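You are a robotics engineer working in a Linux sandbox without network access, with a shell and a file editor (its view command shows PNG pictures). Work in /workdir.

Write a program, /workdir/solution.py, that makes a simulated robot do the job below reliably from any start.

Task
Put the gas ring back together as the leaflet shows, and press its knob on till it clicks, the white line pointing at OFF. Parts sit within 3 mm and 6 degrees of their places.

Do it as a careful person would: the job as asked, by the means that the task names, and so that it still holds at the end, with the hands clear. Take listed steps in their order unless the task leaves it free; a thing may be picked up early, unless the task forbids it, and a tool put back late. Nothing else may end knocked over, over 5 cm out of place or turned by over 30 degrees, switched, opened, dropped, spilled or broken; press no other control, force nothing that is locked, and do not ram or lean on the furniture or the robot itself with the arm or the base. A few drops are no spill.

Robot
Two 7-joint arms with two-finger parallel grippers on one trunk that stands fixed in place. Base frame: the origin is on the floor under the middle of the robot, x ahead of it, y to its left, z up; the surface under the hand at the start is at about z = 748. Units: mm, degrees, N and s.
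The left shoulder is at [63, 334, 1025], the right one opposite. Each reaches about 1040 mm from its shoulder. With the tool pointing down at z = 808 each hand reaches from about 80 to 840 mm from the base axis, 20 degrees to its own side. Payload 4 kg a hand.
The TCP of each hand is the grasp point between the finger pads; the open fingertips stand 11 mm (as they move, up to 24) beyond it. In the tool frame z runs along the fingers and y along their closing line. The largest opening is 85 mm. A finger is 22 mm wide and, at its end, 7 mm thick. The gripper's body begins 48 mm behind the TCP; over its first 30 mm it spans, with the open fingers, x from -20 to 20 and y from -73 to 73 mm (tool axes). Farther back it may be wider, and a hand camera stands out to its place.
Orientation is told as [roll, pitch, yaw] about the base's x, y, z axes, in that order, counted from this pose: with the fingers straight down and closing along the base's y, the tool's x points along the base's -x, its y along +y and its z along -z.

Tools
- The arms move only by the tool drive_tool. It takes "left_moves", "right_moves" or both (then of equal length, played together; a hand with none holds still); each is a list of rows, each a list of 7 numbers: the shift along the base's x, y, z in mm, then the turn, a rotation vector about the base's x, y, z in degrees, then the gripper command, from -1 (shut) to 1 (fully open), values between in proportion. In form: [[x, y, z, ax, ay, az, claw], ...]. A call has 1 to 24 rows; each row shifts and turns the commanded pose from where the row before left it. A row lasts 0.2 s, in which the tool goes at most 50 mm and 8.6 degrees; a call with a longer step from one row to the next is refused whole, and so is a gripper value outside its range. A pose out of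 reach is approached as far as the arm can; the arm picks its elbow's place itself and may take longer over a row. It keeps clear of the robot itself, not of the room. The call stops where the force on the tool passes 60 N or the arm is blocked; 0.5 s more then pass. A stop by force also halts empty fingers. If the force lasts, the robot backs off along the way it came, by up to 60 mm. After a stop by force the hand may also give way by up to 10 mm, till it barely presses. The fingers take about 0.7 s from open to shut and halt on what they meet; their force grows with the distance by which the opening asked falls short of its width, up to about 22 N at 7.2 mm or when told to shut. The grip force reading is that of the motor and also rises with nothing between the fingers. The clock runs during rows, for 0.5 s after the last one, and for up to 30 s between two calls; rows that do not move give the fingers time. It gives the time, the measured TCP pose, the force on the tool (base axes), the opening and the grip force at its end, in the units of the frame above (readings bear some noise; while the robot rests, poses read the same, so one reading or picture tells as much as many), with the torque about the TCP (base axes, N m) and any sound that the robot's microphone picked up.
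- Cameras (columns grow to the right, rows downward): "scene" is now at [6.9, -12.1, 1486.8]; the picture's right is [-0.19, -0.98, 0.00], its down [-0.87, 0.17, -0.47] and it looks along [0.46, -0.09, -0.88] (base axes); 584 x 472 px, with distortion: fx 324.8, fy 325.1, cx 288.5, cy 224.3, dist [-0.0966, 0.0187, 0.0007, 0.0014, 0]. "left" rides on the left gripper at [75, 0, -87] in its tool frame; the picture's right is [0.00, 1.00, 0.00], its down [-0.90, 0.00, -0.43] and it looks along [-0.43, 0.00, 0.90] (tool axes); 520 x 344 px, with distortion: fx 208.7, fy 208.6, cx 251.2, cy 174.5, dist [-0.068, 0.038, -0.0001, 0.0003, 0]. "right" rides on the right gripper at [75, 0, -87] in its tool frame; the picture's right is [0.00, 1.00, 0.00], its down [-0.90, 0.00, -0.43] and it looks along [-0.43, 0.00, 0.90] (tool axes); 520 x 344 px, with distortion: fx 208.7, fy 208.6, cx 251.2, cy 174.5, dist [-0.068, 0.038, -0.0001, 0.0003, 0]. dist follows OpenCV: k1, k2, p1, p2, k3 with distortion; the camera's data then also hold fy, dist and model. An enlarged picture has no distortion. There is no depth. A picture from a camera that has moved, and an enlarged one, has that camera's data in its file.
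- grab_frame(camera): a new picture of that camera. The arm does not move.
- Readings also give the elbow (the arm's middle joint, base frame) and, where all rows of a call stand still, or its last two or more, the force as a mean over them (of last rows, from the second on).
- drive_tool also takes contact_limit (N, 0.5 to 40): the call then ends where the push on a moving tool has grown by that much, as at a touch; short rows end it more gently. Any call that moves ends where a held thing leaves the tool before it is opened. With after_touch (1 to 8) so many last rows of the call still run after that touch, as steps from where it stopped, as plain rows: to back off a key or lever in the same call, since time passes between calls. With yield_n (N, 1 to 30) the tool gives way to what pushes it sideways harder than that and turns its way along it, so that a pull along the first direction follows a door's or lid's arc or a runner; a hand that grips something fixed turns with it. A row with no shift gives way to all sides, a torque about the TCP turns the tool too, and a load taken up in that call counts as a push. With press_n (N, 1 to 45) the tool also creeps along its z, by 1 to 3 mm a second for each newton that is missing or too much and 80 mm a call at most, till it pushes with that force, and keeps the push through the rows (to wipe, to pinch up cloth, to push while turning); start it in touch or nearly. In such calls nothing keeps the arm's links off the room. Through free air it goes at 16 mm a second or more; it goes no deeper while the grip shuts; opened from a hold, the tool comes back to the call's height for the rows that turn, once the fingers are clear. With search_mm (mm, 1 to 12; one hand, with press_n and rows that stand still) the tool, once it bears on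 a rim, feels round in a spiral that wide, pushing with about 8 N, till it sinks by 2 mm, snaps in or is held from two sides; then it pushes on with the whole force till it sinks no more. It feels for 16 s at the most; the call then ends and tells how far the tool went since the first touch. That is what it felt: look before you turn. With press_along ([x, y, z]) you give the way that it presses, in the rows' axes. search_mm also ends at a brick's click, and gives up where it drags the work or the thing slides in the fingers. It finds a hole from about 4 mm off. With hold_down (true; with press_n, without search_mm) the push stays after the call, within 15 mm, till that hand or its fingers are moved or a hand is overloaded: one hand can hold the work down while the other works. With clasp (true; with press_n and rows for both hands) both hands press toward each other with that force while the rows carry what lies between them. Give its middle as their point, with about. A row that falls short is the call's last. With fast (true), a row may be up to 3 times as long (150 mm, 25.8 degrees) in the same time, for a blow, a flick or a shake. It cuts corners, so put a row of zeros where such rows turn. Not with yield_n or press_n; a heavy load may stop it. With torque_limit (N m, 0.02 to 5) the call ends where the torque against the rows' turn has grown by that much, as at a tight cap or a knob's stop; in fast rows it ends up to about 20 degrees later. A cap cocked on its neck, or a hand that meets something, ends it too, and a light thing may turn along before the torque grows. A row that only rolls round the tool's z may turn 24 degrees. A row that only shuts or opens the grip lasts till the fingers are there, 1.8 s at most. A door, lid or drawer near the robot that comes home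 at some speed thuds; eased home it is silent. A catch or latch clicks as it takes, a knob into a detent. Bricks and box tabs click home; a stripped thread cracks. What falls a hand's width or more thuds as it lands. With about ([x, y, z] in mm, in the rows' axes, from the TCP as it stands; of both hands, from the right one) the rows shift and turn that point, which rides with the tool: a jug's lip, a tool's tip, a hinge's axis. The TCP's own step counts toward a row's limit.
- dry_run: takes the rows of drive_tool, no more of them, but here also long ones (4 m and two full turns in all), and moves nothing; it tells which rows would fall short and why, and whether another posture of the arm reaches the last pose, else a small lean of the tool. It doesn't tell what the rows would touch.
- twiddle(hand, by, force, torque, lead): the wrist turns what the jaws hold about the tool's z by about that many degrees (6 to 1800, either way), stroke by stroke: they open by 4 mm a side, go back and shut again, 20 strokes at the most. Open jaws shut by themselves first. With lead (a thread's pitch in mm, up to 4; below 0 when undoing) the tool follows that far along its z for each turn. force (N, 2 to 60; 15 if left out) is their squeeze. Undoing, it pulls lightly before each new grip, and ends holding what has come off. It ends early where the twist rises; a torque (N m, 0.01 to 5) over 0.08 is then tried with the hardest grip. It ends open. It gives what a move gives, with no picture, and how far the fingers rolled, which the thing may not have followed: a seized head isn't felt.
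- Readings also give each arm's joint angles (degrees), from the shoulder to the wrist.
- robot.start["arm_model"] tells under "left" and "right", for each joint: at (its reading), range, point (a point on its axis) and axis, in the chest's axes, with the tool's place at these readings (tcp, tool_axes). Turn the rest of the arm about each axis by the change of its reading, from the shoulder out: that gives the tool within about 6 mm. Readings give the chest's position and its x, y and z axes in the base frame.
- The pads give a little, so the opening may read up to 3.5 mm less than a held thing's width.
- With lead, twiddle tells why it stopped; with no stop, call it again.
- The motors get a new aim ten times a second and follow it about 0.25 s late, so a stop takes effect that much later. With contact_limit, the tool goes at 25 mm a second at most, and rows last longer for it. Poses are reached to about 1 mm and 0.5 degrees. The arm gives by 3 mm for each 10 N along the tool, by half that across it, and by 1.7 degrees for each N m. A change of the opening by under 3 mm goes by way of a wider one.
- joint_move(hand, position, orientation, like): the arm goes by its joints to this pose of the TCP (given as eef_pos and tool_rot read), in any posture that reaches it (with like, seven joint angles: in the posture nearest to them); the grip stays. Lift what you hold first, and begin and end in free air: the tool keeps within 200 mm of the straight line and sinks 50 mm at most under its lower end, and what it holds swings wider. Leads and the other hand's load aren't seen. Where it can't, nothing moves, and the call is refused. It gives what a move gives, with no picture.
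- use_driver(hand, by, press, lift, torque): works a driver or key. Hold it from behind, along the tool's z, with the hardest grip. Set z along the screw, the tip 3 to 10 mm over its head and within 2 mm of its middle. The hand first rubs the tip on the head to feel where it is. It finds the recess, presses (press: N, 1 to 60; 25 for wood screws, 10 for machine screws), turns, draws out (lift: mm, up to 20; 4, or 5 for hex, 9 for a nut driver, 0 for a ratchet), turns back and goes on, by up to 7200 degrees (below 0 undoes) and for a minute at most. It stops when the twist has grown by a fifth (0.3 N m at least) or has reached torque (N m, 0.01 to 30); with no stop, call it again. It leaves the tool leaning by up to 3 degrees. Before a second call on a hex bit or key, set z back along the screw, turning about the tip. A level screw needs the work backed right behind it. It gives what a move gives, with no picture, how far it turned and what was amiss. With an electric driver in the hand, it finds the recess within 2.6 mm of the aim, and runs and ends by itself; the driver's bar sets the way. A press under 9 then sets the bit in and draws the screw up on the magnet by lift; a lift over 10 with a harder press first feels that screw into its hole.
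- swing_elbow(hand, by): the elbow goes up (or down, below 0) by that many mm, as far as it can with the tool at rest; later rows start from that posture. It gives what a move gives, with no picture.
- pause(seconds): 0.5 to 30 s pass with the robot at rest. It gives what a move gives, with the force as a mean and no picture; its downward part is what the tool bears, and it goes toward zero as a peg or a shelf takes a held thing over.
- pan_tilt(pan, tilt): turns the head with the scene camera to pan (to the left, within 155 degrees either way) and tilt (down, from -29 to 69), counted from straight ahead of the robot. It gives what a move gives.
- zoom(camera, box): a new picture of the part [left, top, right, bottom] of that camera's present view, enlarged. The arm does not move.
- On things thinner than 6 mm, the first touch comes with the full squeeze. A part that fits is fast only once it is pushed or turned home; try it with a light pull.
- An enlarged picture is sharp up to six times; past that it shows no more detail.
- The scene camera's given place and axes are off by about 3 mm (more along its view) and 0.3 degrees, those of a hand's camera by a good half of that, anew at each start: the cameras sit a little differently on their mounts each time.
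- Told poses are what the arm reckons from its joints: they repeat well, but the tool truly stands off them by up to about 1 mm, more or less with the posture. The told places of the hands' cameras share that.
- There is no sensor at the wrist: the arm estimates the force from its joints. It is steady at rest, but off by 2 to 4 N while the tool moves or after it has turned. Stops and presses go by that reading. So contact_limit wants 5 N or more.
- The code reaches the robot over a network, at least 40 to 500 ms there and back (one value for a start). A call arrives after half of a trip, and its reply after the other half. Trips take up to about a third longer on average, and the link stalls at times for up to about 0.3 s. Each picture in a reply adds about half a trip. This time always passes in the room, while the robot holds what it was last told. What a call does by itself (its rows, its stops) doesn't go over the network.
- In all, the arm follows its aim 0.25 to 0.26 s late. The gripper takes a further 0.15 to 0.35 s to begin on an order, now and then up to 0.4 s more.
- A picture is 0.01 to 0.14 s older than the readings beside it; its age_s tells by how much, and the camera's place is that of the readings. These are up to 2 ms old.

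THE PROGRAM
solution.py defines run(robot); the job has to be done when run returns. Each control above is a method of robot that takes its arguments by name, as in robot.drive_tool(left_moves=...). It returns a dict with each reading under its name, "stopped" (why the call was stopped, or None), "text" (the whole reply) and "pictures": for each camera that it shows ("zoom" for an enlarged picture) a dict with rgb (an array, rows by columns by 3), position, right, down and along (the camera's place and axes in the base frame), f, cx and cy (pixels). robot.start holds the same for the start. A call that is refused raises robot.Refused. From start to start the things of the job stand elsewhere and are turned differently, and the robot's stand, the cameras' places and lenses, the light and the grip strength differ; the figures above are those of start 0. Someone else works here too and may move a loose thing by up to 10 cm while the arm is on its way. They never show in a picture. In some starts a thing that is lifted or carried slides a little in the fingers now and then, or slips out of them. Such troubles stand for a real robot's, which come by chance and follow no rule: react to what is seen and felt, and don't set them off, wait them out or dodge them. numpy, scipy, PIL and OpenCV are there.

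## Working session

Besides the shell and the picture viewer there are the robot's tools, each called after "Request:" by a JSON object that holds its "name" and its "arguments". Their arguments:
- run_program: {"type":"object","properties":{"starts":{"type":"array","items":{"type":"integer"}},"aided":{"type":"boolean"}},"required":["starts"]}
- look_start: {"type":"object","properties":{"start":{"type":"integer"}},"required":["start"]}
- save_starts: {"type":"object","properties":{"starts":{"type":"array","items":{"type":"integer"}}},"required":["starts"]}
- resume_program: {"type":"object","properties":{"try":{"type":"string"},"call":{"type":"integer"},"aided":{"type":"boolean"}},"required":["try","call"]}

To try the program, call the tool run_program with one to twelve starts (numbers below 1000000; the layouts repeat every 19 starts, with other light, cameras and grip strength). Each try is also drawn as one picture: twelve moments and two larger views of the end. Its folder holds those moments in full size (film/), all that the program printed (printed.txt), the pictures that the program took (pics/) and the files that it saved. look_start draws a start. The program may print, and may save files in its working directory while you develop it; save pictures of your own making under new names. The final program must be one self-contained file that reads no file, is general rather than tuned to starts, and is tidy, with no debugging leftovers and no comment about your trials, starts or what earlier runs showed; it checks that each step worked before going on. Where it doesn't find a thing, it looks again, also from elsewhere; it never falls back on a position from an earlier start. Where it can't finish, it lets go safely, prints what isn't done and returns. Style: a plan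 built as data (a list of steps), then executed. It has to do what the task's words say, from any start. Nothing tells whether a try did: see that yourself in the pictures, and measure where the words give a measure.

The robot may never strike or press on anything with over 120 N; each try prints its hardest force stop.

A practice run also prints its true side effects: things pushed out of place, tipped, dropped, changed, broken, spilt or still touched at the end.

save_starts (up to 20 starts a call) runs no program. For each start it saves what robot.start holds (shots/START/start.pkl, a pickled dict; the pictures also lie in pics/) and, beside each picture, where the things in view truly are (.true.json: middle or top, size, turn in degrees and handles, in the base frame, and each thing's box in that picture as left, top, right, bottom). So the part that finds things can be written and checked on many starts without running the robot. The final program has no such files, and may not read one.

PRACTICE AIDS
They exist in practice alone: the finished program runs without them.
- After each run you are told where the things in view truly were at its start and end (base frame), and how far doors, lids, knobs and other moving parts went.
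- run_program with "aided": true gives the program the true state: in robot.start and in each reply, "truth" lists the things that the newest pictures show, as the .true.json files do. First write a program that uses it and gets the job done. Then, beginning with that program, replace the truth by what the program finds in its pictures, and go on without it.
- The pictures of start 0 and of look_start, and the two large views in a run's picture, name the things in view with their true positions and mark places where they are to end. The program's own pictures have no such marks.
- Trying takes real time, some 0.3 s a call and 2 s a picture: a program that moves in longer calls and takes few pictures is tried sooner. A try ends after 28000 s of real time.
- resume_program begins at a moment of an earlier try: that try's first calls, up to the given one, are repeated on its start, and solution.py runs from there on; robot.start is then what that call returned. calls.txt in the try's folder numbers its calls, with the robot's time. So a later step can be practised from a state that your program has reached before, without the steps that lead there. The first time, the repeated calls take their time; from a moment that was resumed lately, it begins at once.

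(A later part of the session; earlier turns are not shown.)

```bash
cd /workdir && ls && cat build.sh && wc -l src/*.py && cat src/a_shapes.py
```

```text
__pycache__
build.sh
ctx.sh
dev
lg.sh
mont.py
pics
runs
shots
solution.py
src
start0
xlib.py
#!/bin/bash
cd /workdir
if [ "$1" = final ]; then cat src/[a-e]_*.py > solution.py; else cat src/[a-e]_*.py src/z_debug.py $2 > solution.py; fi
python -m py_compile solution.py && wc -l solution.py
  444 src/a_shapes.py
  216 src/b_vision.py
  172 src/c_plan.py
  194 src/d_hand.py
  515 src/e_job.py
   73 src/z_debug.py
 1614 total
"""Put the gas ring together as its leaflet shows and press the knob on.

Every thing has a small model made of edges and solids. The edges are fitted to enlarged
pictures to measure a pose; the solids tell what is hidden and what a hand would hit.
PLAN lists the leaflet's steps. Each step finds its part, grips it, measures how it lies in
the fingers, lowers it onto its seat and looks whether it sits there.
Units are mm, degrees and N; poses are 4 x 4 matrices in the robot's base frame.
"""
import re
from dataclasses import dataclass, replace
from functools import lru_cache
from itertools import product

import cv2
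import numpy as np
from numpy.linalg import inv, norm
from scipy.spatial.transform import Rotation

TABLE_Z = 748.0
X, Y, Z = np.eye(3)


# ---------------------------------------------------------------------------------- poses

def shift(x=0.0, y=0.0, z=0.0):
    pose = np.eye(4)
    pose[:3, 3] = x, y, z
    return pose


def turn(vector):
    """The rotation by a rotation vector in degrees."""
    pose = np.eye(4)
    pose[:3, :3] = cv2.Rodrigues(np.radians(np.asarray(vector, float)))[0]
    return pose


def apply(pose, points):
    return np.asarray(points) @ pose[:3, :3].T + pose[:3, 3]


def nudged(pose, step=(0, 0, 0), spin=(0, 0, 0)):
    """The pose shifted along, and turned in place about, the base's axes."""
    result = turn(spin) @ pose
    result[:3, 3] = pose[:3, 3] + step
    return result


def difference(goal, pose):
    """The shift and the rotation vector that take pose to goal."""
    spin = Rotation.from_matrix(goal[:3, :3] @ pose[:3, :3].T).as_rotvec(degrees=True)
    return goal[:3, 3] - pose[:3, 3], spin


def angle_between(a, b):
    return np.degrees(np.arccos(np.clip(a @ b / (norm(a) * norm(b)), -1, 1)))


def turn_between(a, b):
    """The shortest rotation vector that takes direction a to direction b."""
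    axis = np.cross(a, b)
    return axis / (norm(axis) + 1e-12) * angle_between(a, b)


def heading(pose):
    """The turn about the vertical that is left when the tilt is taken out."""
    return np.degrees(np.arctan2(pose[1, 0] - pose[0, 1], pose[0, 0] + pose[1, 1]))


def wrapped(angle, period=360.0):
    return (angle + period / 2) % period - period / 2


def compass(count):
    """Level unit vectors, evenly spread."""
    angle = np.arange(count) * 2 * np.pi / count
    return np.c_[np.cos(angle), np.sin(angle), np.zeros(count)]


def lattice(*axes):
    return np.stack(np.meshgrid(*axes, indexing="ij"), -1).reshape(-1, len(axes))


def centred(reach, step):
    count = int(round(reach / step))
    return np.arange(-count, count + 1) * float(step)


# --------------------------------------------------------------------------------- shapes

class Shape:
    """Edges to look for in pictures, and solids (tubes and blocks) that fill space."""

    def __init__(self, *members):
        """Members are (shape, pose) pairs that make up this shape."""
        self.edges = np.empty((0, 11))           # point, tangent, outward, rounding, weight
        self.tubes = np.empty((0, 4))            # inner radius, outer radius, half height, bevel
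        self.blocks = np.empty((0, 4))           # three half sizes, bevel
        self.into_tubes = np.empty((0, 4, 4))
        self.into_blocks = np.empty((0, 4, 4))
        for shape, pose in members:
            edges = shape.edges.copy()
            edges[:, :9] = (edges[:, :9].reshape(-1, 3) @ pose[:3, :3].T).reshape(-1, 9)
            edges[:, :3] += pose[:3, 3]
            self.edges = np.vstack([self.edges, edges])
            self.tubes = np.vstack([self.tubes, shape.tubes])
            self.blocks = np.vstack([self.blocks, shape.blocks])
            self.into_tubes = np.vstack([self.into_tubes, shape.into_tubes @ inv(pose)])
            self.into_blocks = np.vstack([self.into_blocks, shape.into_blocks @ inv(pose)])

    def _add_edge(self, points, tangents, outward, rounding, weight):
        rows = np.empty((len(points), 11))
        rows[:, :3], rows[:, 3:6], rows[:, 6:9] = points, tangents, outward
        rows[:, 9], rows[:, 10] = rounding, weight
        self.edges = np.vstack([self.edges, rows])

    def circles(self, profile, at=(0, 0), count=48, weight=1.0):
        """Level circles through the (radius, height) corners of a turned profile."""
        ring = compass(count)
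        for radius, height in profile:
            self._add_edge(ring * radius + [*at, height], np.cross(Z, ring), 0, 0, weight)

    def line(self, start, end, count, rounding=0.0, outward=(0, 0, 0), weight=1.0):
        """A straight edge; with rounding, the axis of a rod or of a rounded corner."""
        start, along = np.asarray(start, float), np.subtract(end, start)
        points = start + (np.arange(count)[:, None] + 0.5) / count * along
        outward = np.divide(outward, max(norm(outward), 1e-9))
        self._add_edge(points, along / norm(along), outward, rounding, weight)

    def polygon(self, corners, count, weight=1.0):
        for start, end in zip(corners, np.roll(corners, -1, axis=0)):
            self.line(start, end, count, weight=weight)

    def tube(self, inner, outer, low, high, at=(0, 0), bevel=0.5):
        self.tubes = np.vstack([self.tubes, [inner or -outer, outer, (high - low) / 2, bevel]])
        self.into_tubes = np.vstack([self.into_tubes, [inv(shift(*at, (low + high) / 2))]])

    def block(self, corner, opposite, bevel=0.4):
        self.blocks = np.vstack([self.blocks, [*abs(np.subtract(opposite, corner)) / 2, bevel]])
        self.into_blocks = np.vstack([self.into_blocks, [shift(*np.add(corner, opposite) / -2)]])

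    def rounded_block(self, low, high, rounding, counts, weight=1.0):
        """A block with the outlines of its rounded upper and upright corners."""
        self.block(low, high, bevel=0.35 * rounding)
        (x0, y0, z0), (x1, y1, z1) = np.add(low, rounding), np.subtract(high, rounding)
        for y, side in ((y0, -Y), (y1, Y)):
            self.line((x0, y, z1), (x1, y, z1), counts[0], rounding, side + Z, weight)
        for x, end in ((x0, -X), (x1, X)):
            self.line((x, y0, z1), (x, y1, z1), counts[1], rounding, end + Z, weight)
            for y, side in ((y0, -Y), (y1, Y)):
                self.line((x, y, z0), (x, y, z1), counts[2], rounding, side + end, weight)

    @staticmethod
    def _local(frames, points):
        """Coordinates as [axis, solid, point] in each solid's own frame."""
        return (frames[:, :3, :3] @ np.transpose(points) + frames[:, :3, 3:]).transpose(1, 0, 2)

    def hides(self, points, eye, grow=0.0):
        """Which points have a solid between them and the eye."""
        def span(start, ray, half):
            ray = np.where(abs(ray) < 1e-9, 1e-9, ray)
            first, second = (-half - start) / ray, (half - start) / ray
            return np.maximum(np.minimum(first, second), 0), np.minimum(np.maximum(first, second), 1)

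        start = self._local(self.into_tubes, points)
        ray = self._local(self.into_tubes, [eye]) - start
        inner, outer, half, bevel = self.tubes.T[..., None]
        enter, leave = span(start[2], ray[2], half - bevel + grow)
        nearest = -(start[0] * ray[0] + start[1] * ray[1]) / (ray[0] ** 2 + ray[1] ** 2 + 1e-9)
        first, middle, last = ((start[0] + t * ray[0]) ** 2 + (start[1] + t * ray[1]) ** 2
                               for t in (enter, np.clip(nearest, enter, leave), leave))
        in_tube = ((enter < leave) & (middle < (outer - bevel + grow) ** 2)
                   & (np.sqrt(np.maximum(first, last)) > inner + bevel - grow))
        start = self._local(self.into_blocks, points)
        ray = self._local(self.into_blocks, [eye]) - start
        enter, leave = span(start, ray, (self.blocks.T[:3] - self.blocks.T[3] + grow)[..., None])
        return in_tube.any(0) | (enter.max(0) < leave.min(0)).any(0)

    def distance(self, points):
        """How far each point is from the nearest solid (below zero inside one)."""
        def signed(excess):
            return np.sqrt((np.maximum(excess, 0) ** 2).sum(0)) + np.minimum(excess.max(0), 0)

        local = self._local(self.into_tubes, points)
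        inner, outer, half, _ = self.tubes.T[..., None]
        radius = np.hypot(local[0], local[1])
        tubes = signed(np.stack([np.maximum(inner - radius, radius - outer), abs(local[2]) - half]))
        blocks = signed(abs(self._local(self.into_blocks, points)) - self.blocks.T[:3, :, None])
        return np.vstack([tubes, blocks]).min(0, initial=1e3)

    def outline(self, pose, eye, stride=1):
        """The edge points that face the eye, with their tangents and weights, in the base frame."""
        eye = apply(inv(pose), eye)
        edges = self.edges[::stride]
        rods = edges[edges[:, 9] > 0]
        tangent, rounding = rods[:, 3:6], rods[:, 9:10]
        sight = eye - rods[:, :3]
        sight -= tangent * (sight * tangent).sum(1, keepdims=True)
        depth = np.maximum(norm(sight, axis=1, keepdims=True), rounding + 1e-6)
        rows = [edges[edges[:, 9] == 0]]
        for side in (-1, 1):
            normal = (sight * rounding + side * np.cross(tangent, sight)
                      * np.sqrt(depth ** 2 - rounding ** 2)) / depth ** 2
            grazed = rods.copy()
            grazed[:, :3] += rounding * normal
            rows.append(grazed[(normal * rods[:, 6:9]).sum(1) >= 0.7 * norm(rods[:, 6:9], axis=1)])
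        rows = np.vstack(rows)
        rows = rows[~self.hides(rows[:, :3], eye)]
        return apply(pose, rows[:, :3]), rows[:, 3:6] @ pose[:3, :3].T, rows[:, 10]


def fourfold(shape, start=0.0):
    return Shape(*[(shape, turn(Z * (start + 90 * k))) for k in range(4)])


BODY_HEIGHT, BOARD_HEIGHT, BOARD_HALF = 61.0, 12.0, np.array([170.0, 380.0])
SHAFT = (-147.2, 0.0)


def case_shape(socket=98.1, socket_outer=11.0, socket_inner=6.3, socket_height=4.0,
               shaft_height=14.0, washer_height=1.5):
    """The origin is on the top under the burner; x runs from the knob's shaft to the burner."""
    rubber = Shape()
    rubber.circles([(socket_outer, 0), (socket_outer, socket_height - 0.6), (socket_inner, 0),
                    (socket_inner, socket_height - 0.3)], (socket, 0), 20)
    rubber.tube(socket_inner, socket_outer, 0, socket_height, (socket, 0))
    shape = fourfold(rubber, 45)
    shape.rounded_block((-180, -125, -BODY_HEIGHT), (110, 125, 0), 6, (24, 20, 2), 0.5)
    shape.circles([(9, 0), (9, washer_height)], SHAFT, 24)
    shape.tube(0, 9, -1, washer_height, SHAFT, 0.2)
    shape.circles([(3, shaft_height - 1), (2, shaft_height)], SHAFT, 12)
    shape.line((*SHAFT, 2), (*SHAFT, shaft_height - 1), 8, 3.0)
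    shape.tube(0, 3, 0, shaft_height, SHAFT, 0.55)
    shape.polygon([(-124, 0, 0), (-117.7, 3.2, 0), (-117.7, -3.2, 0)], 4)
    shape.block((110, -85, -48), (127, -45, -20))
    return shape


def body_shape(plate=43.6, plate_top=41.6, plate_height=7.0, jet=12.0, jet_top=10.6,
               jet_height=22.0, nozzle=7.9, igniter_at=36.4, igniter=3.4):
    """The case with the burner's plate, jet and igniter."""
    shape = case_shape()
    shape.circles([(plate, 0)], weight=0.5)
    shape.circles([(plate, plate_height - 2), (plate_top, plate_height)])
    shape.tube(0, plate, -1, plate_height, bevel=1.1)
    shape.circles([(jet, plate_height), (jet, jet_height - 1.4), (jet_top, jet_height),
                   (nozzle, jet_height)], count=24)
    shape.line((0, 0, plate_height), (0, 0, jet_height - 1.4), 4, jet)
    shape.tube(0, jet, 0, jet_height, bevel=0.8)
    shape.line((0, -igniter_at, 9), (0, -igniter_at, 32), 8, igniter)
    shape.tube(0, igniter, 0, 35, (0, -igniter_at))
    return shape


def dish_shape(rim=78.0, rim_inner=75.7, height=13.4, wall_foot=75.4, wall_low=4.4, foot=78.0,
               foot_height=1.5, hole=44.6, hole_height=2.5):
    shape = Shape()
    shape.circles([(rim, height - 0.3), (rim_inner, height), (wall_foot, wall_low),
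                   (foot, foot_height)], count=72)
    shape.circles([(hole, hole_height)], count=72, weight=2.0)
    shape.tube(75.7, 78, 2, height, bevel=0.45)
    shape.tube(hole, 76, 0, 2.5, bevel=0.4)
    return shape


def head_shape(radius=28.0, shoulder=16.0, spigot=17.2, height=22.0, bore=12.6, chamfer=0.8,
               lug_at=36.4, lug=8.5, lug_height=8.0, lug_bore=4.45):
    """x points at the lug that goes over the igniter."""
    shape = Shape()
    shape.circles([(radius, chamfer), (radius, shoulder - chamfer), (radius - chamfer, shoulder),
                   (spigot, shoulder), (spigot, height - chamfer), (spigot - chamfer, height),
                   (bore + chamfer, height), (bore, height - chamfer)])
    shape.circles([(bore, chamfer)], count=24)
    shape.line((0, 0, 1), (0, 0, shoulder - 1), 5, radius)
    shape.tube(bore, radius, 0, shoulder)
    shape.tube(bore, spigot, 0, height)
    shape.circles([(lug, chamfer), (lug, lug_height - chamfer), (lug - chamfer, lug_height),
                   (lug_bore + chamfer, lug_height), (lug_bore, lug_height - chamfer)],
                  (lug_at, 0), 20)
    shape.line((lug_at, 0, 1), (lug_at, 0, lug_height - 1), 3, lug)
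    shape.tube(lug_bore, lug, 0, lug_height, (lug_at, 0))
    return shape


def crown_shape(radius=29.1, flange=5.0, shoulder=12.0, spigot=21.8, height=17.0, bore=18.0,
                chamfer=0.8):
    shape = Shape()
    shape.circles([(radius, chamfer), (spigot, height - chamfer), (spigot - chamfer, height),
                   (bore + chamfer, height), (bore, height - chamfer), (bore, chamfer)])
    shape.circles([(radius, flange - chamfer), (radius - chamfer, flange), (spigot, shoulder),
                   (bore, flange - chamfer), (bore, shoulder + chamfer)], weight=0.4)
    shape.circles([(radius - 0.4, shoulder)], weight=0.2)
    shape.tube(bore, radius, 0, shoulder, bevel=0.6)
    shape.tube(bore, spigot, 0, height, bevel=0.45)
    return shape


def cap_shape(radius=28.5, foot=28.4, side=9.0):
    shape = Shape()
    shape.circles([(foot, 0.4), (radius, side)], count=90)
    shape.line((0, 0, 1), (0, 0, side - 1), 4, radius)
    shape.tube(0, radius, 0, side, bevel=0.3)
    shape.tube(0, 20, 5, 11, bevel=0.8)
    return shape


def support_shape(outer=101.8, inner=94.3, ring_low=17.4, ring_high=26.6, half=3.1, tip=34.1,
                  step=49.7, under=47.0, ledge=54.0, top=62.0, leg=92.5, leg_outer=102.7,
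                  foot_at=98.1, foot=5.4):
    """x runs along one of the four arms."""
    arm = Shape()
    corners = [(leg_outer, ring_high + 2), (leg_outer, top), (step, top), (step, ledge),
               (tip, ledge), (tip, under), (leg, under), (leg, ring_high + 2)]
    for (x0, z0), (x1, z1), count in zip(corners, corners[1:], (8, 12, 3, 4, 3, 12, 6)):
        for y in (-half, half):
            arm.line((x0, y, z0), (x1, y, z1), count)
    for x, z in corners[1:6]:
        arm.line((x, -half, z), (x, half, z), 2)
    arm.block((tip, -half, under), (leg_outer, half, ledge))
    arm.block((step, -half, under), (leg_outer, half, top))
    arm.block((leg, -half, ring_low), (leg_outer, half, top))
    arm.line((foot_at, 0, 1), (foot_at, 0, ring_low), 6, foot)
    arm.circles([(foot - 0.2, 0.5)], (foot_at, 0), 12)
    arm.tube(0, foot, 0, ring_low, (foot_at, 0))
    shape = fourfold(arm)
    shape.circles([(r, z) for r in (inner, outer) for z in (ring_low, ring_high)], count=90)
    shape.tube(inner, outer, ring_low, ring_high)
    return shape


def trivet_shape(outer=48.0, inner=42.3, height=12.0, chamfer=0.8, half=2.4, spoke_low=1.0):
    """x runs along one of the four spokes."""
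    spoke = Shape()
    for y in (-half, half):
        spoke.line((4, y, height), (inner - 1, y, height), 12)
        spoke.line((4, y, spoke_low), (inner - 1, y, spoke_low), 12, weight=0.6)
    spoke.block((0, -half, spoke_low), (inner + 1, half, height))
    shape = fourfold(spoke)
    shape.circles([(outer, height - chamfer), (outer - chamfer, height),
                   (inner + chamfer / 2, height - chamfer / 2)], count=64)
    shape.circles([(outer, chamfer), (inner, chamfer)], count=64, weight=0.6)
    shape.tube(inner, outer, 0, height, bevel=0.45)
    return shape


def knob_shape(foot=17.0, neck=15.5, shoulder=14.0, length=14.9, half=5.4, height=28.2,
               rounding=3.0, mark_from=1.9, mark_to=12.6, mark_half=1.4):
    """x runs along the white line, toward the end that it points at."""
    shape = Shape()
    shape.circles([(foot, 0.1), (neck, shoulder)], count=60)
    for share in (0.2, 0.4, 0.6, 0.8):
        shape.line((0, 0, share * shoulder - 1), (0, 0, share * shoulder + 1), 1,
                   foot + share * (neck - foot))
    shape.tube(0, neck, 0, shoulder, bevel=0.2)
    shape.tube(0, (foot + neck) / 2, 0, shoulder / 2, bevel=0.1)
    shape.rounded_block((-length, -half, shoulder - 2), (length, half, height), rounding, (14, 4, 7))
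    for y in (-mark_half, mark_half):
        shape.line((mark_from, y, height), (mark_to, y, height), 8, weight=2.0)
    for x in (mark_from, mark_to):
        shape.line((x, -mark_half, height), (x, mark_half, height), 3, weight=2.0)
    return shape


def board_shape():
    """The origin is in the middle of its top; y runs along its length."""
    shape, (x, y) = Shape(), BOARD_HALF - 1
    shape.polygon([(-x, -y, 0), (x, -y, 0), (x, y, 0), (-x, y, 0)], 40)
    return shape


def leaflet_shape(lean=28.0, height=300.0):
    """The origin is in the middle of its lower edge; it leans back toward x."""
    sheet = Shape()
    sheet.polygon([(0, -210, 0), (0, 210, 0), (0, 210, height), (0, -210, height)], 30)
    sheet.block((0, -210, 0), (4, 210, height))
    shape = Shape((sheet, turn(Y * lean)))
    shape.block((100, -210, 0), (195, 210, 180), bevel=40)
    return shape


FULL_OPENING = 85.2


def fingertip(opening):
    """How far the fingertips stand beyond the TCP at this opening."""
    return 11.0 + 57.0 * (np.sqrt(1 - (opening / 114 - 0.08) ** 2) - 0.745)


def pad_shape(gap=42.6, rubber=1.55, thick=6.6, half=11.0, tip=11.1, length=37.5, rounding=4.9):
    """The outlines of the fully open finger pads, in the tool frame."""
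    pad = Shape()
    arc = [(np.sin(a), np.cos(a)) for a in np.radians([0, 30, 60, 90])]
    side = [(half - rounding + rounding * s, tip - rounding + rounding * c) for s, c in arc]
    side.append((half, tip - length))
    path = side[::-1] + [(-x, z) for x, z in side[:1]]
    for (x0, z0), (x1, z1), count in zip(path[1:], path[2:], (2, 2, 2, 10)):
        pad.line((x0, 0, z0), (x1, 0, z1), count)
    for (x0, z0), (x1, z1), count in zip(side, side[1:], (2, 2, 2, 20)):
        pad.line((-x0, 0, z0), (-x1, 0, z1), count)
    shape = Shape((pad, shift(y=gap)), (pad, shift(y=-gap)))
    for sign in (-1, 1):
        for depth in (rubber, thick):
            y = sign * (gap + depth)
            shape.line((half, y, tip - length), (half, y, tip - rounding), 16)
        shape.line((half, sign * (gap + rubber), tip - length), (half, y, tip - length), 6)
        shape.line((half - rounding, sign * gap, tip - rounding),
                   (half - rounding, y, tip - rounding), 10, rounding, X + Z)
    return shape


@lru_cache(None)
def gripper_shape(opening):
    """What the gripper hides from its own camera, in the tool frame."""
    shape, inner, tip = Shape(), opening / 2, fingertip(opening)
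    for sign in (-1, 1):
        shape.block((-11, sign * inner, tip - 38), (11, sign * (inner + 7.6), tip), bevel=0.8)
        shape.block((-8, sign * (inner + 1), tip - 45), (8, sign * (inner + 14), tip - 6))
        shape.block((-14, sign * (inner + 2), -70), (14, sign * (inner + 24), tip - 40))
        shape.block((-20, sign * (0.7 * inner + 2), -90), (20, sign * (inner + 36), tip - 60))
    shape.block((-20, -40, -100), (20, 40, -56))
    return shape


@lru_cache(None)
def gripper_points(opening):
    """Points on the gripper, its camera and the wrist, in the tool frame."""
    inner, tip = opening / 2, fingertip(opening)
    across = (-11, -5.5, 0, 5.5, 11)
    finger = [lattice((-7, 0, 7), (inner, inner + 4, inner + 7.5), [tip]),
              lattice(across, (inner, inner + 7.5), tip - np.array([4, 9, 15, 22, 30])),
              lattice((-8, 0, 8), [inner + 14], tip - np.array([7, 13, 20, 28, 36])),
              lattice((-14, 0, 14), [inner + 24], [tip - 40])]
    for share in np.linspace(0, 1, 6):
        outer = (1 - share) * (inner + 34) + share * (65 + opening / 11)
        finger.append(lattice((-14, 0, 14), [outer], [(1 - share) * (tip - 45) - share * 88]))
    finger = np.vstack(finger)
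    return np.vstack([finger, finger * (1, -1, 1),
                      lattice((-20, 0, 20), centred(30, 15), [-48]),
                      lattice((45, 60, 72, 84, 96), (-15, 0, 15), (-83, -105)),
                      lattice((-48, -35), (-17, 0, 17), [-80]),
                      lattice((60, 82), centred(45, 22.5), (-130, -155)),
                      *[compass(12) * 48 + (0, 0, z) for z in (-95, -140, -190, -240)]])
```

```bash
cd /workdir && cat src/b_vision.py
```

```text
# --------------------------------------------------------------------------------- vision

class View:
    """A picture without distortion and the pose of the camera that took it."""

    def __init__(self, rgb, camera, focal, centre, screen=None):
        self.rgb = rgb.astype(np.float32)
        self.camera, self.eye = camera, camera[:3, 3]
        self.focal, self.centre = focal, np.asarray(centre, float)
        self.screen = screen or Shape()          # what the robot itself puts in the way
        self.size = np.array(rgb.shape[1::-1])
        self._cache = {}

    def project(self, points):
        local = (points - self.eye) @ self.camera[:3, :3]
        return local[..., :2] / np.maximum(local[..., 2:], 1.0) * self.focal + self.centre

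    def shows(self, points, border=3):
        pixels = self.project(points)
        return ((pixels > border) & (pixels < self.size - 1 - border)).all(-1)

    def scale(self, point):
        """Pixels to the mm at this point."""
        return self.focal / max((point - self.eye) @ self.camera[:3, 2], 1.0)

    def normals(self, points, tangents):
        along = self.project(points + 0.1 * tangents) - self.project(points)
        return along[:, ::-1] * (-1, 1) / (norm(along, axis=1, keepdims=True) + 1e-12)

    def reduced(self, factor):
        """This view made smaller by about that factor."""
        level = int(np.clip(round(2 * np.log2(factor)), 0, 8))
        if level and level not in self._cache:
            ratio = 2 ** (-level / 2)
            rgb = cv2.resize(self.rgb, None, fx=ratio, fy=ratio, interpolation=cv2.INTER_AREA)
            self._cache[level] = View(rgb, self.camera, self.focal * ratio,
                                      (self.centre + 0.5) * ratio - 0.5, self.screen)
        return self._cache[level] if level else self

    @property
    def gradients(self):
        """Per pixel: the colour gradient's products xx, xy and yy, and the brightness."""
        if "gradients" not in self._cache:
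            smooth = cv2.GaussianBlur(self.rgb, (0, 0), 0.7)
            dx, dy = (cv2.Scharr(smooth, cv2.CV_32F, *order) / 32 for order in ((1, 0), (0, 1)))
            self._cache["gradients"] = np.dstack([(dx * dx).sum(2), (dx * dy).sum(2),
                                                  (dy * dy).sum(2), smooth.mean(2) + 25])
        return self._cache["gradients"]

    @property
    def edge_maps(self):
        """For each of eight directions: how clearly an edge of that direction passes nearby."""
        if "edges" not in self._cache:
            xx, xy, yy, light = self.gradients.transpose(2, 0, 1)
            power = np.hypot(xx - yy, 2 * xy) / light ** 2
            angle = np.arctan2(2 * xy, xx - yy)
            strength = power / (power + 0.1 ** 2)
            maps = np.array([cv2.GaussianBlur(cv2.dilate(
                strength * np.maximum(np.cos(angle - k * np.pi / 4), 0), np.ones((2, 2))), (0, 0), 0.8)
                for k in range(8)])
            maps -= 0.7 * maps.mean(0)
            maps[:, [0, -1]] = maps[:, :, [0, -1]] = 0
            self._cache["edges"] = maps
        return self._cache["edges"]

    @property
    def colours(self):
        """Per pixel: the logarithms of the brightness and of red over blue."""
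        if "colours" not in self._cache:
            rgb = cv2.GaussianBlur(self.rgb, (0, 0), 1.0) + 12
            self._cache["colours"] = np.log(np.dstack([rgb.mean(2), rgb[..., 0] / rgb[..., 2]]))
        return self._cache["colours"]

    def sample(self, image, points):
        pixels = np.clip(np.rint(self.project(points)).astype(int), 0, self.size - 1)
        return image[pixels[..., 1], pixels[..., 0]]

    def nearest_edges(self, pixels, normals, blur):
        """The signed way from each pixel to the edges near it, and how sure that match is."""
        ways = centred(3 * blur + 1, 0.5)
        spots = (pixels[:, None] + ways[:, None] * normals[:, None]).astype(np.float32)
        xx, xy, yy, light = cv2.remap(self.gradients, spots, None, cv2.INTER_LINEAR).transpose(2, 0, 1)
        nx, ny = normals.T[..., None]
        across = np.maximum(nx * nx * xx + 2 * nx * ny * xy + ny * ny * yy, 0)
        power = np.maximum(across - 3 * (xx + yy - across), 0) / np.maximum(light, 1) ** 2
        across = np.sqrt(across)
        before, here, after = across[:, :-2], across[:, 1:-1], across[:, 2:]
        peak = (here > before) & (here >= after)
        ways = ways[1:-1] + 0.25 * peak * (before - after) / np.minimum(before - 2 * here + after, -1e-9)
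        votes = peak * (power / (power + 0.06 ** 2))[:, 1:-1] * np.exp(-0.5 * (ways / blur) ** 2)
        return (votes * ways).sum(1) / (votes.sum(1) + 1e-9), votes.max(1)


@dataclass
class Sighting:
    pose: np.ndarray
    match: float     # the share of the edges in plain view that the picture confirms
    seen: float      # the share of the edges that is in plain view
    extent: float    # how much edge that is


def exposed(shape, pose, view, cover, stride=1):
    """The outline that lies in the picture with nothing in front of it, and its share of all."""
    points, tangents, weights = shape.outline(pose, view.eye, stride)
    free = view.shows(points) & ~view.screen.hides(points, view.eye, 1.5)
    if cover is not None:
        free &= ~cover.hides(points, view.eye, 0.3)
    return points[free], tangents[free], weights[free], weights[free].sum() / weights.sum()


def fit(shape, pose, view, cover, reach, slack):
    """Pull the shape's edges onto those in the view, from up to about twice reach away.

    Slack says how far the pose may stray along and about the base's axes."""
    start, stiffness = pose, 1 / np.square(np.array(slack, float))
    for blur in [reach / 2 ** k for k in range(8) if reach / 2 ** k > 0.3] + [0.22]:
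        points, tangents, weights, seen = exposed(shape, pose, view, cover)
        if len(points) < 10:
            return Sighting(start, 0.0, 0.0, 0.0)
        small = view.reduced(blur * view.scale(points.mean(0)) / 2.2)
        width = max(blur * small.scale(points.mean(0)), 0.9)
        for _ in range(4):
            pixels, normals = small.project(points), small.normals(points, tangents)
            ways, sure = small.nearest_edges(pixels, normals, width)
            slant = -(normals * (pixels - small.centre)).sum(1) / small.focal
            depth = (points - view.eye) @ view.camera[:3, 2]
            rate = np.c_[normals, slant] @ view.camera[:3, :3].T * (small.focal / depth)[:, None]
            rate = np.c_[rate, np.radians(np.cross(points - pose[:3, 3], rate))]
            trust = weights * sure / (sure + 0.2) / (2 * width) ** 2
            pull = stiffness * np.concatenate(difference(start, pose)) + 1.25 * rate.T @ (trust * ways)
            step = np.linalg.solve(np.diag(stiffness) + rate.T @ (rate * trust[:, None]), pull)
            motion = nudged(pose, step[:3], step[3:]) @ inv(pose)
            pose, points, tangents = motion @ pose, apply(motion, points), tangents @ motion[:3, :3].T
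            if abs(step).max() < 0.04 * blur:
                break
    confirmed, total = (np.linalg.det(normals.T * share @ normals) for share in (weights * sure, weights))
    match = np.sqrt(abs(confirmed) / (total + 1e-3))         # so both directions count alike
    return Sighting(pose, match, seen, weights.sum())


def best_fit(shape, poses, view, cover, reach, slack, up=Z, bias=0.0015):
    """The fit that matches best, less the bias for each degree of tilt away from up."""
    return max((fit(shape, pose, view, cover, reach, slack) for pose in poses),
               key=lambda found: found.match - bias * angle_between(found.pose[:3, 2], up),
               default=Sighting(np.eye(4), 0.0, 0.0, 0.0))


def agreement(shape, pose, offsets, view, grain, cover=None):
    """For each offset of the pose: how well its edges show at about grain mm a pixel."""
    view = view.reduced(grain * view.scale(pose[:3, 3]))
    stride = 1 + len(shape.edges) // 250
    points, tangents, weights, seen = exposed(shape, pose, view, cover, stride)
    if seen < 0.1:
        return np.zeros(len(offsets))
    normals = view.normals(points, tangents)
    bins = np.rint(np.arctan2(normals[:, 1], normals[:, 0]) * 8 / np.pi).astype(int) % 8
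    steps = (offsets @ view.camera[:3, :3]).astype(np.float32)
    local = ((points - view.eye) @ view.camera[:3, :3]).astype(np.float32)
    zoom = view.focal / (local[:, 2] + steps[:, 2:])
    columns, rows = (np.clip((local[:, k] + steps[:, k:k + 1]) * zoom + float(view.centre[k] + 0.5),
                             0, int(view.size[k]) - 1).astype(np.int32) for k in (0, 1))
    full = shape.edges[::stride, 10].sum()
    return view.edge_maps[bins, rows, columns] @ weights / np.sqrt(weights.sum() * full)


def scan(shape, poses, offsets, view, grain, cover=None, keep=3):
    """Try each pose at each offset and return the best."""
    scores = [agreement(shape, pose, offsets, view, grain, cover) for pose in poses]
    order = sorted(range(len(poses)), key=lambda k: -scores[k].max())[:keep]
    return [nudged(poses[k], offsets[scores[k].argmax()]) for k in order if scores[k].any()]


def contrast(view, places, probe):
    """How well a round patch at each place stands out in colour from what lies all round it."""
    tint, rings = probe
    image = view.colours @ np.array(tint, np.float32)
    steps = np.array([[view.sample(image, places + on * way + height * Z)
                       - view.sample(image, places + off * way + height * Z)
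                       for way in compass(12)] for on, off, height in rings])
    return np.sort(np.tanh(steps / 0.45).mean(0), axis=0)[1:9].mean(0)


def peaks(places, scores, count):
    """The places with the highest scores, well apart from each other."""
    found, scores = [], scores.copy()
    while len(found) < count and scores.max() > 0.3:
        best = scores.argmax()
        distance = norm(places - places[best], axis=1)
        found.append(places[(scores > scores[best] - 0.05) & (distance < 15)].mean(0))
        scores[distance < 26] = 0
    return np.reshape(found, (-1, 3))


def camera_pose(picture):
    pose = shift(*picture["position"])
    left, _, right = np.linalg.svd(np.array([picture[k] for k in ("right", "down", "along")]).T)
    pose[:3, :3] = left @ right
    return pose


def enlarge(robot, name, lens, camera, points):
    """An enlarged picture of these points from the camera with this lens and pose."""
    height, width = lens["rgb"].shape[:2]
    local = apply(inv(camera), points)
    flat = np.clip(local[:, :2] / np.maximum(local[:, 2:], 1.0), -1.3, 1.3)
    square = (flat ** 2).sum(1, keepdims=True)
    k1, k2 = lens["dist"][:2]
    pixels = flat * (1 + k1 * square + k2 * square ** 2) * lens["f"] + (lens["cx"], lens["cy"])
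    size = np.array([width, height])
    low, high = np.clip(pixels.min(0), 0, size - 1), np.clip(pixels.max(0), 0, size - 1)
    half = np.maximum((high - low) / 2, size / 13)
    middle = np.clip((low + high) / 2, half, size - 1 - half)
    box = [int(v) for v in np.rint([*(middle - half), *(middle + half)])]
    return robot.zoom(camera=name, box=box)["pictures"]["zoom"]
```

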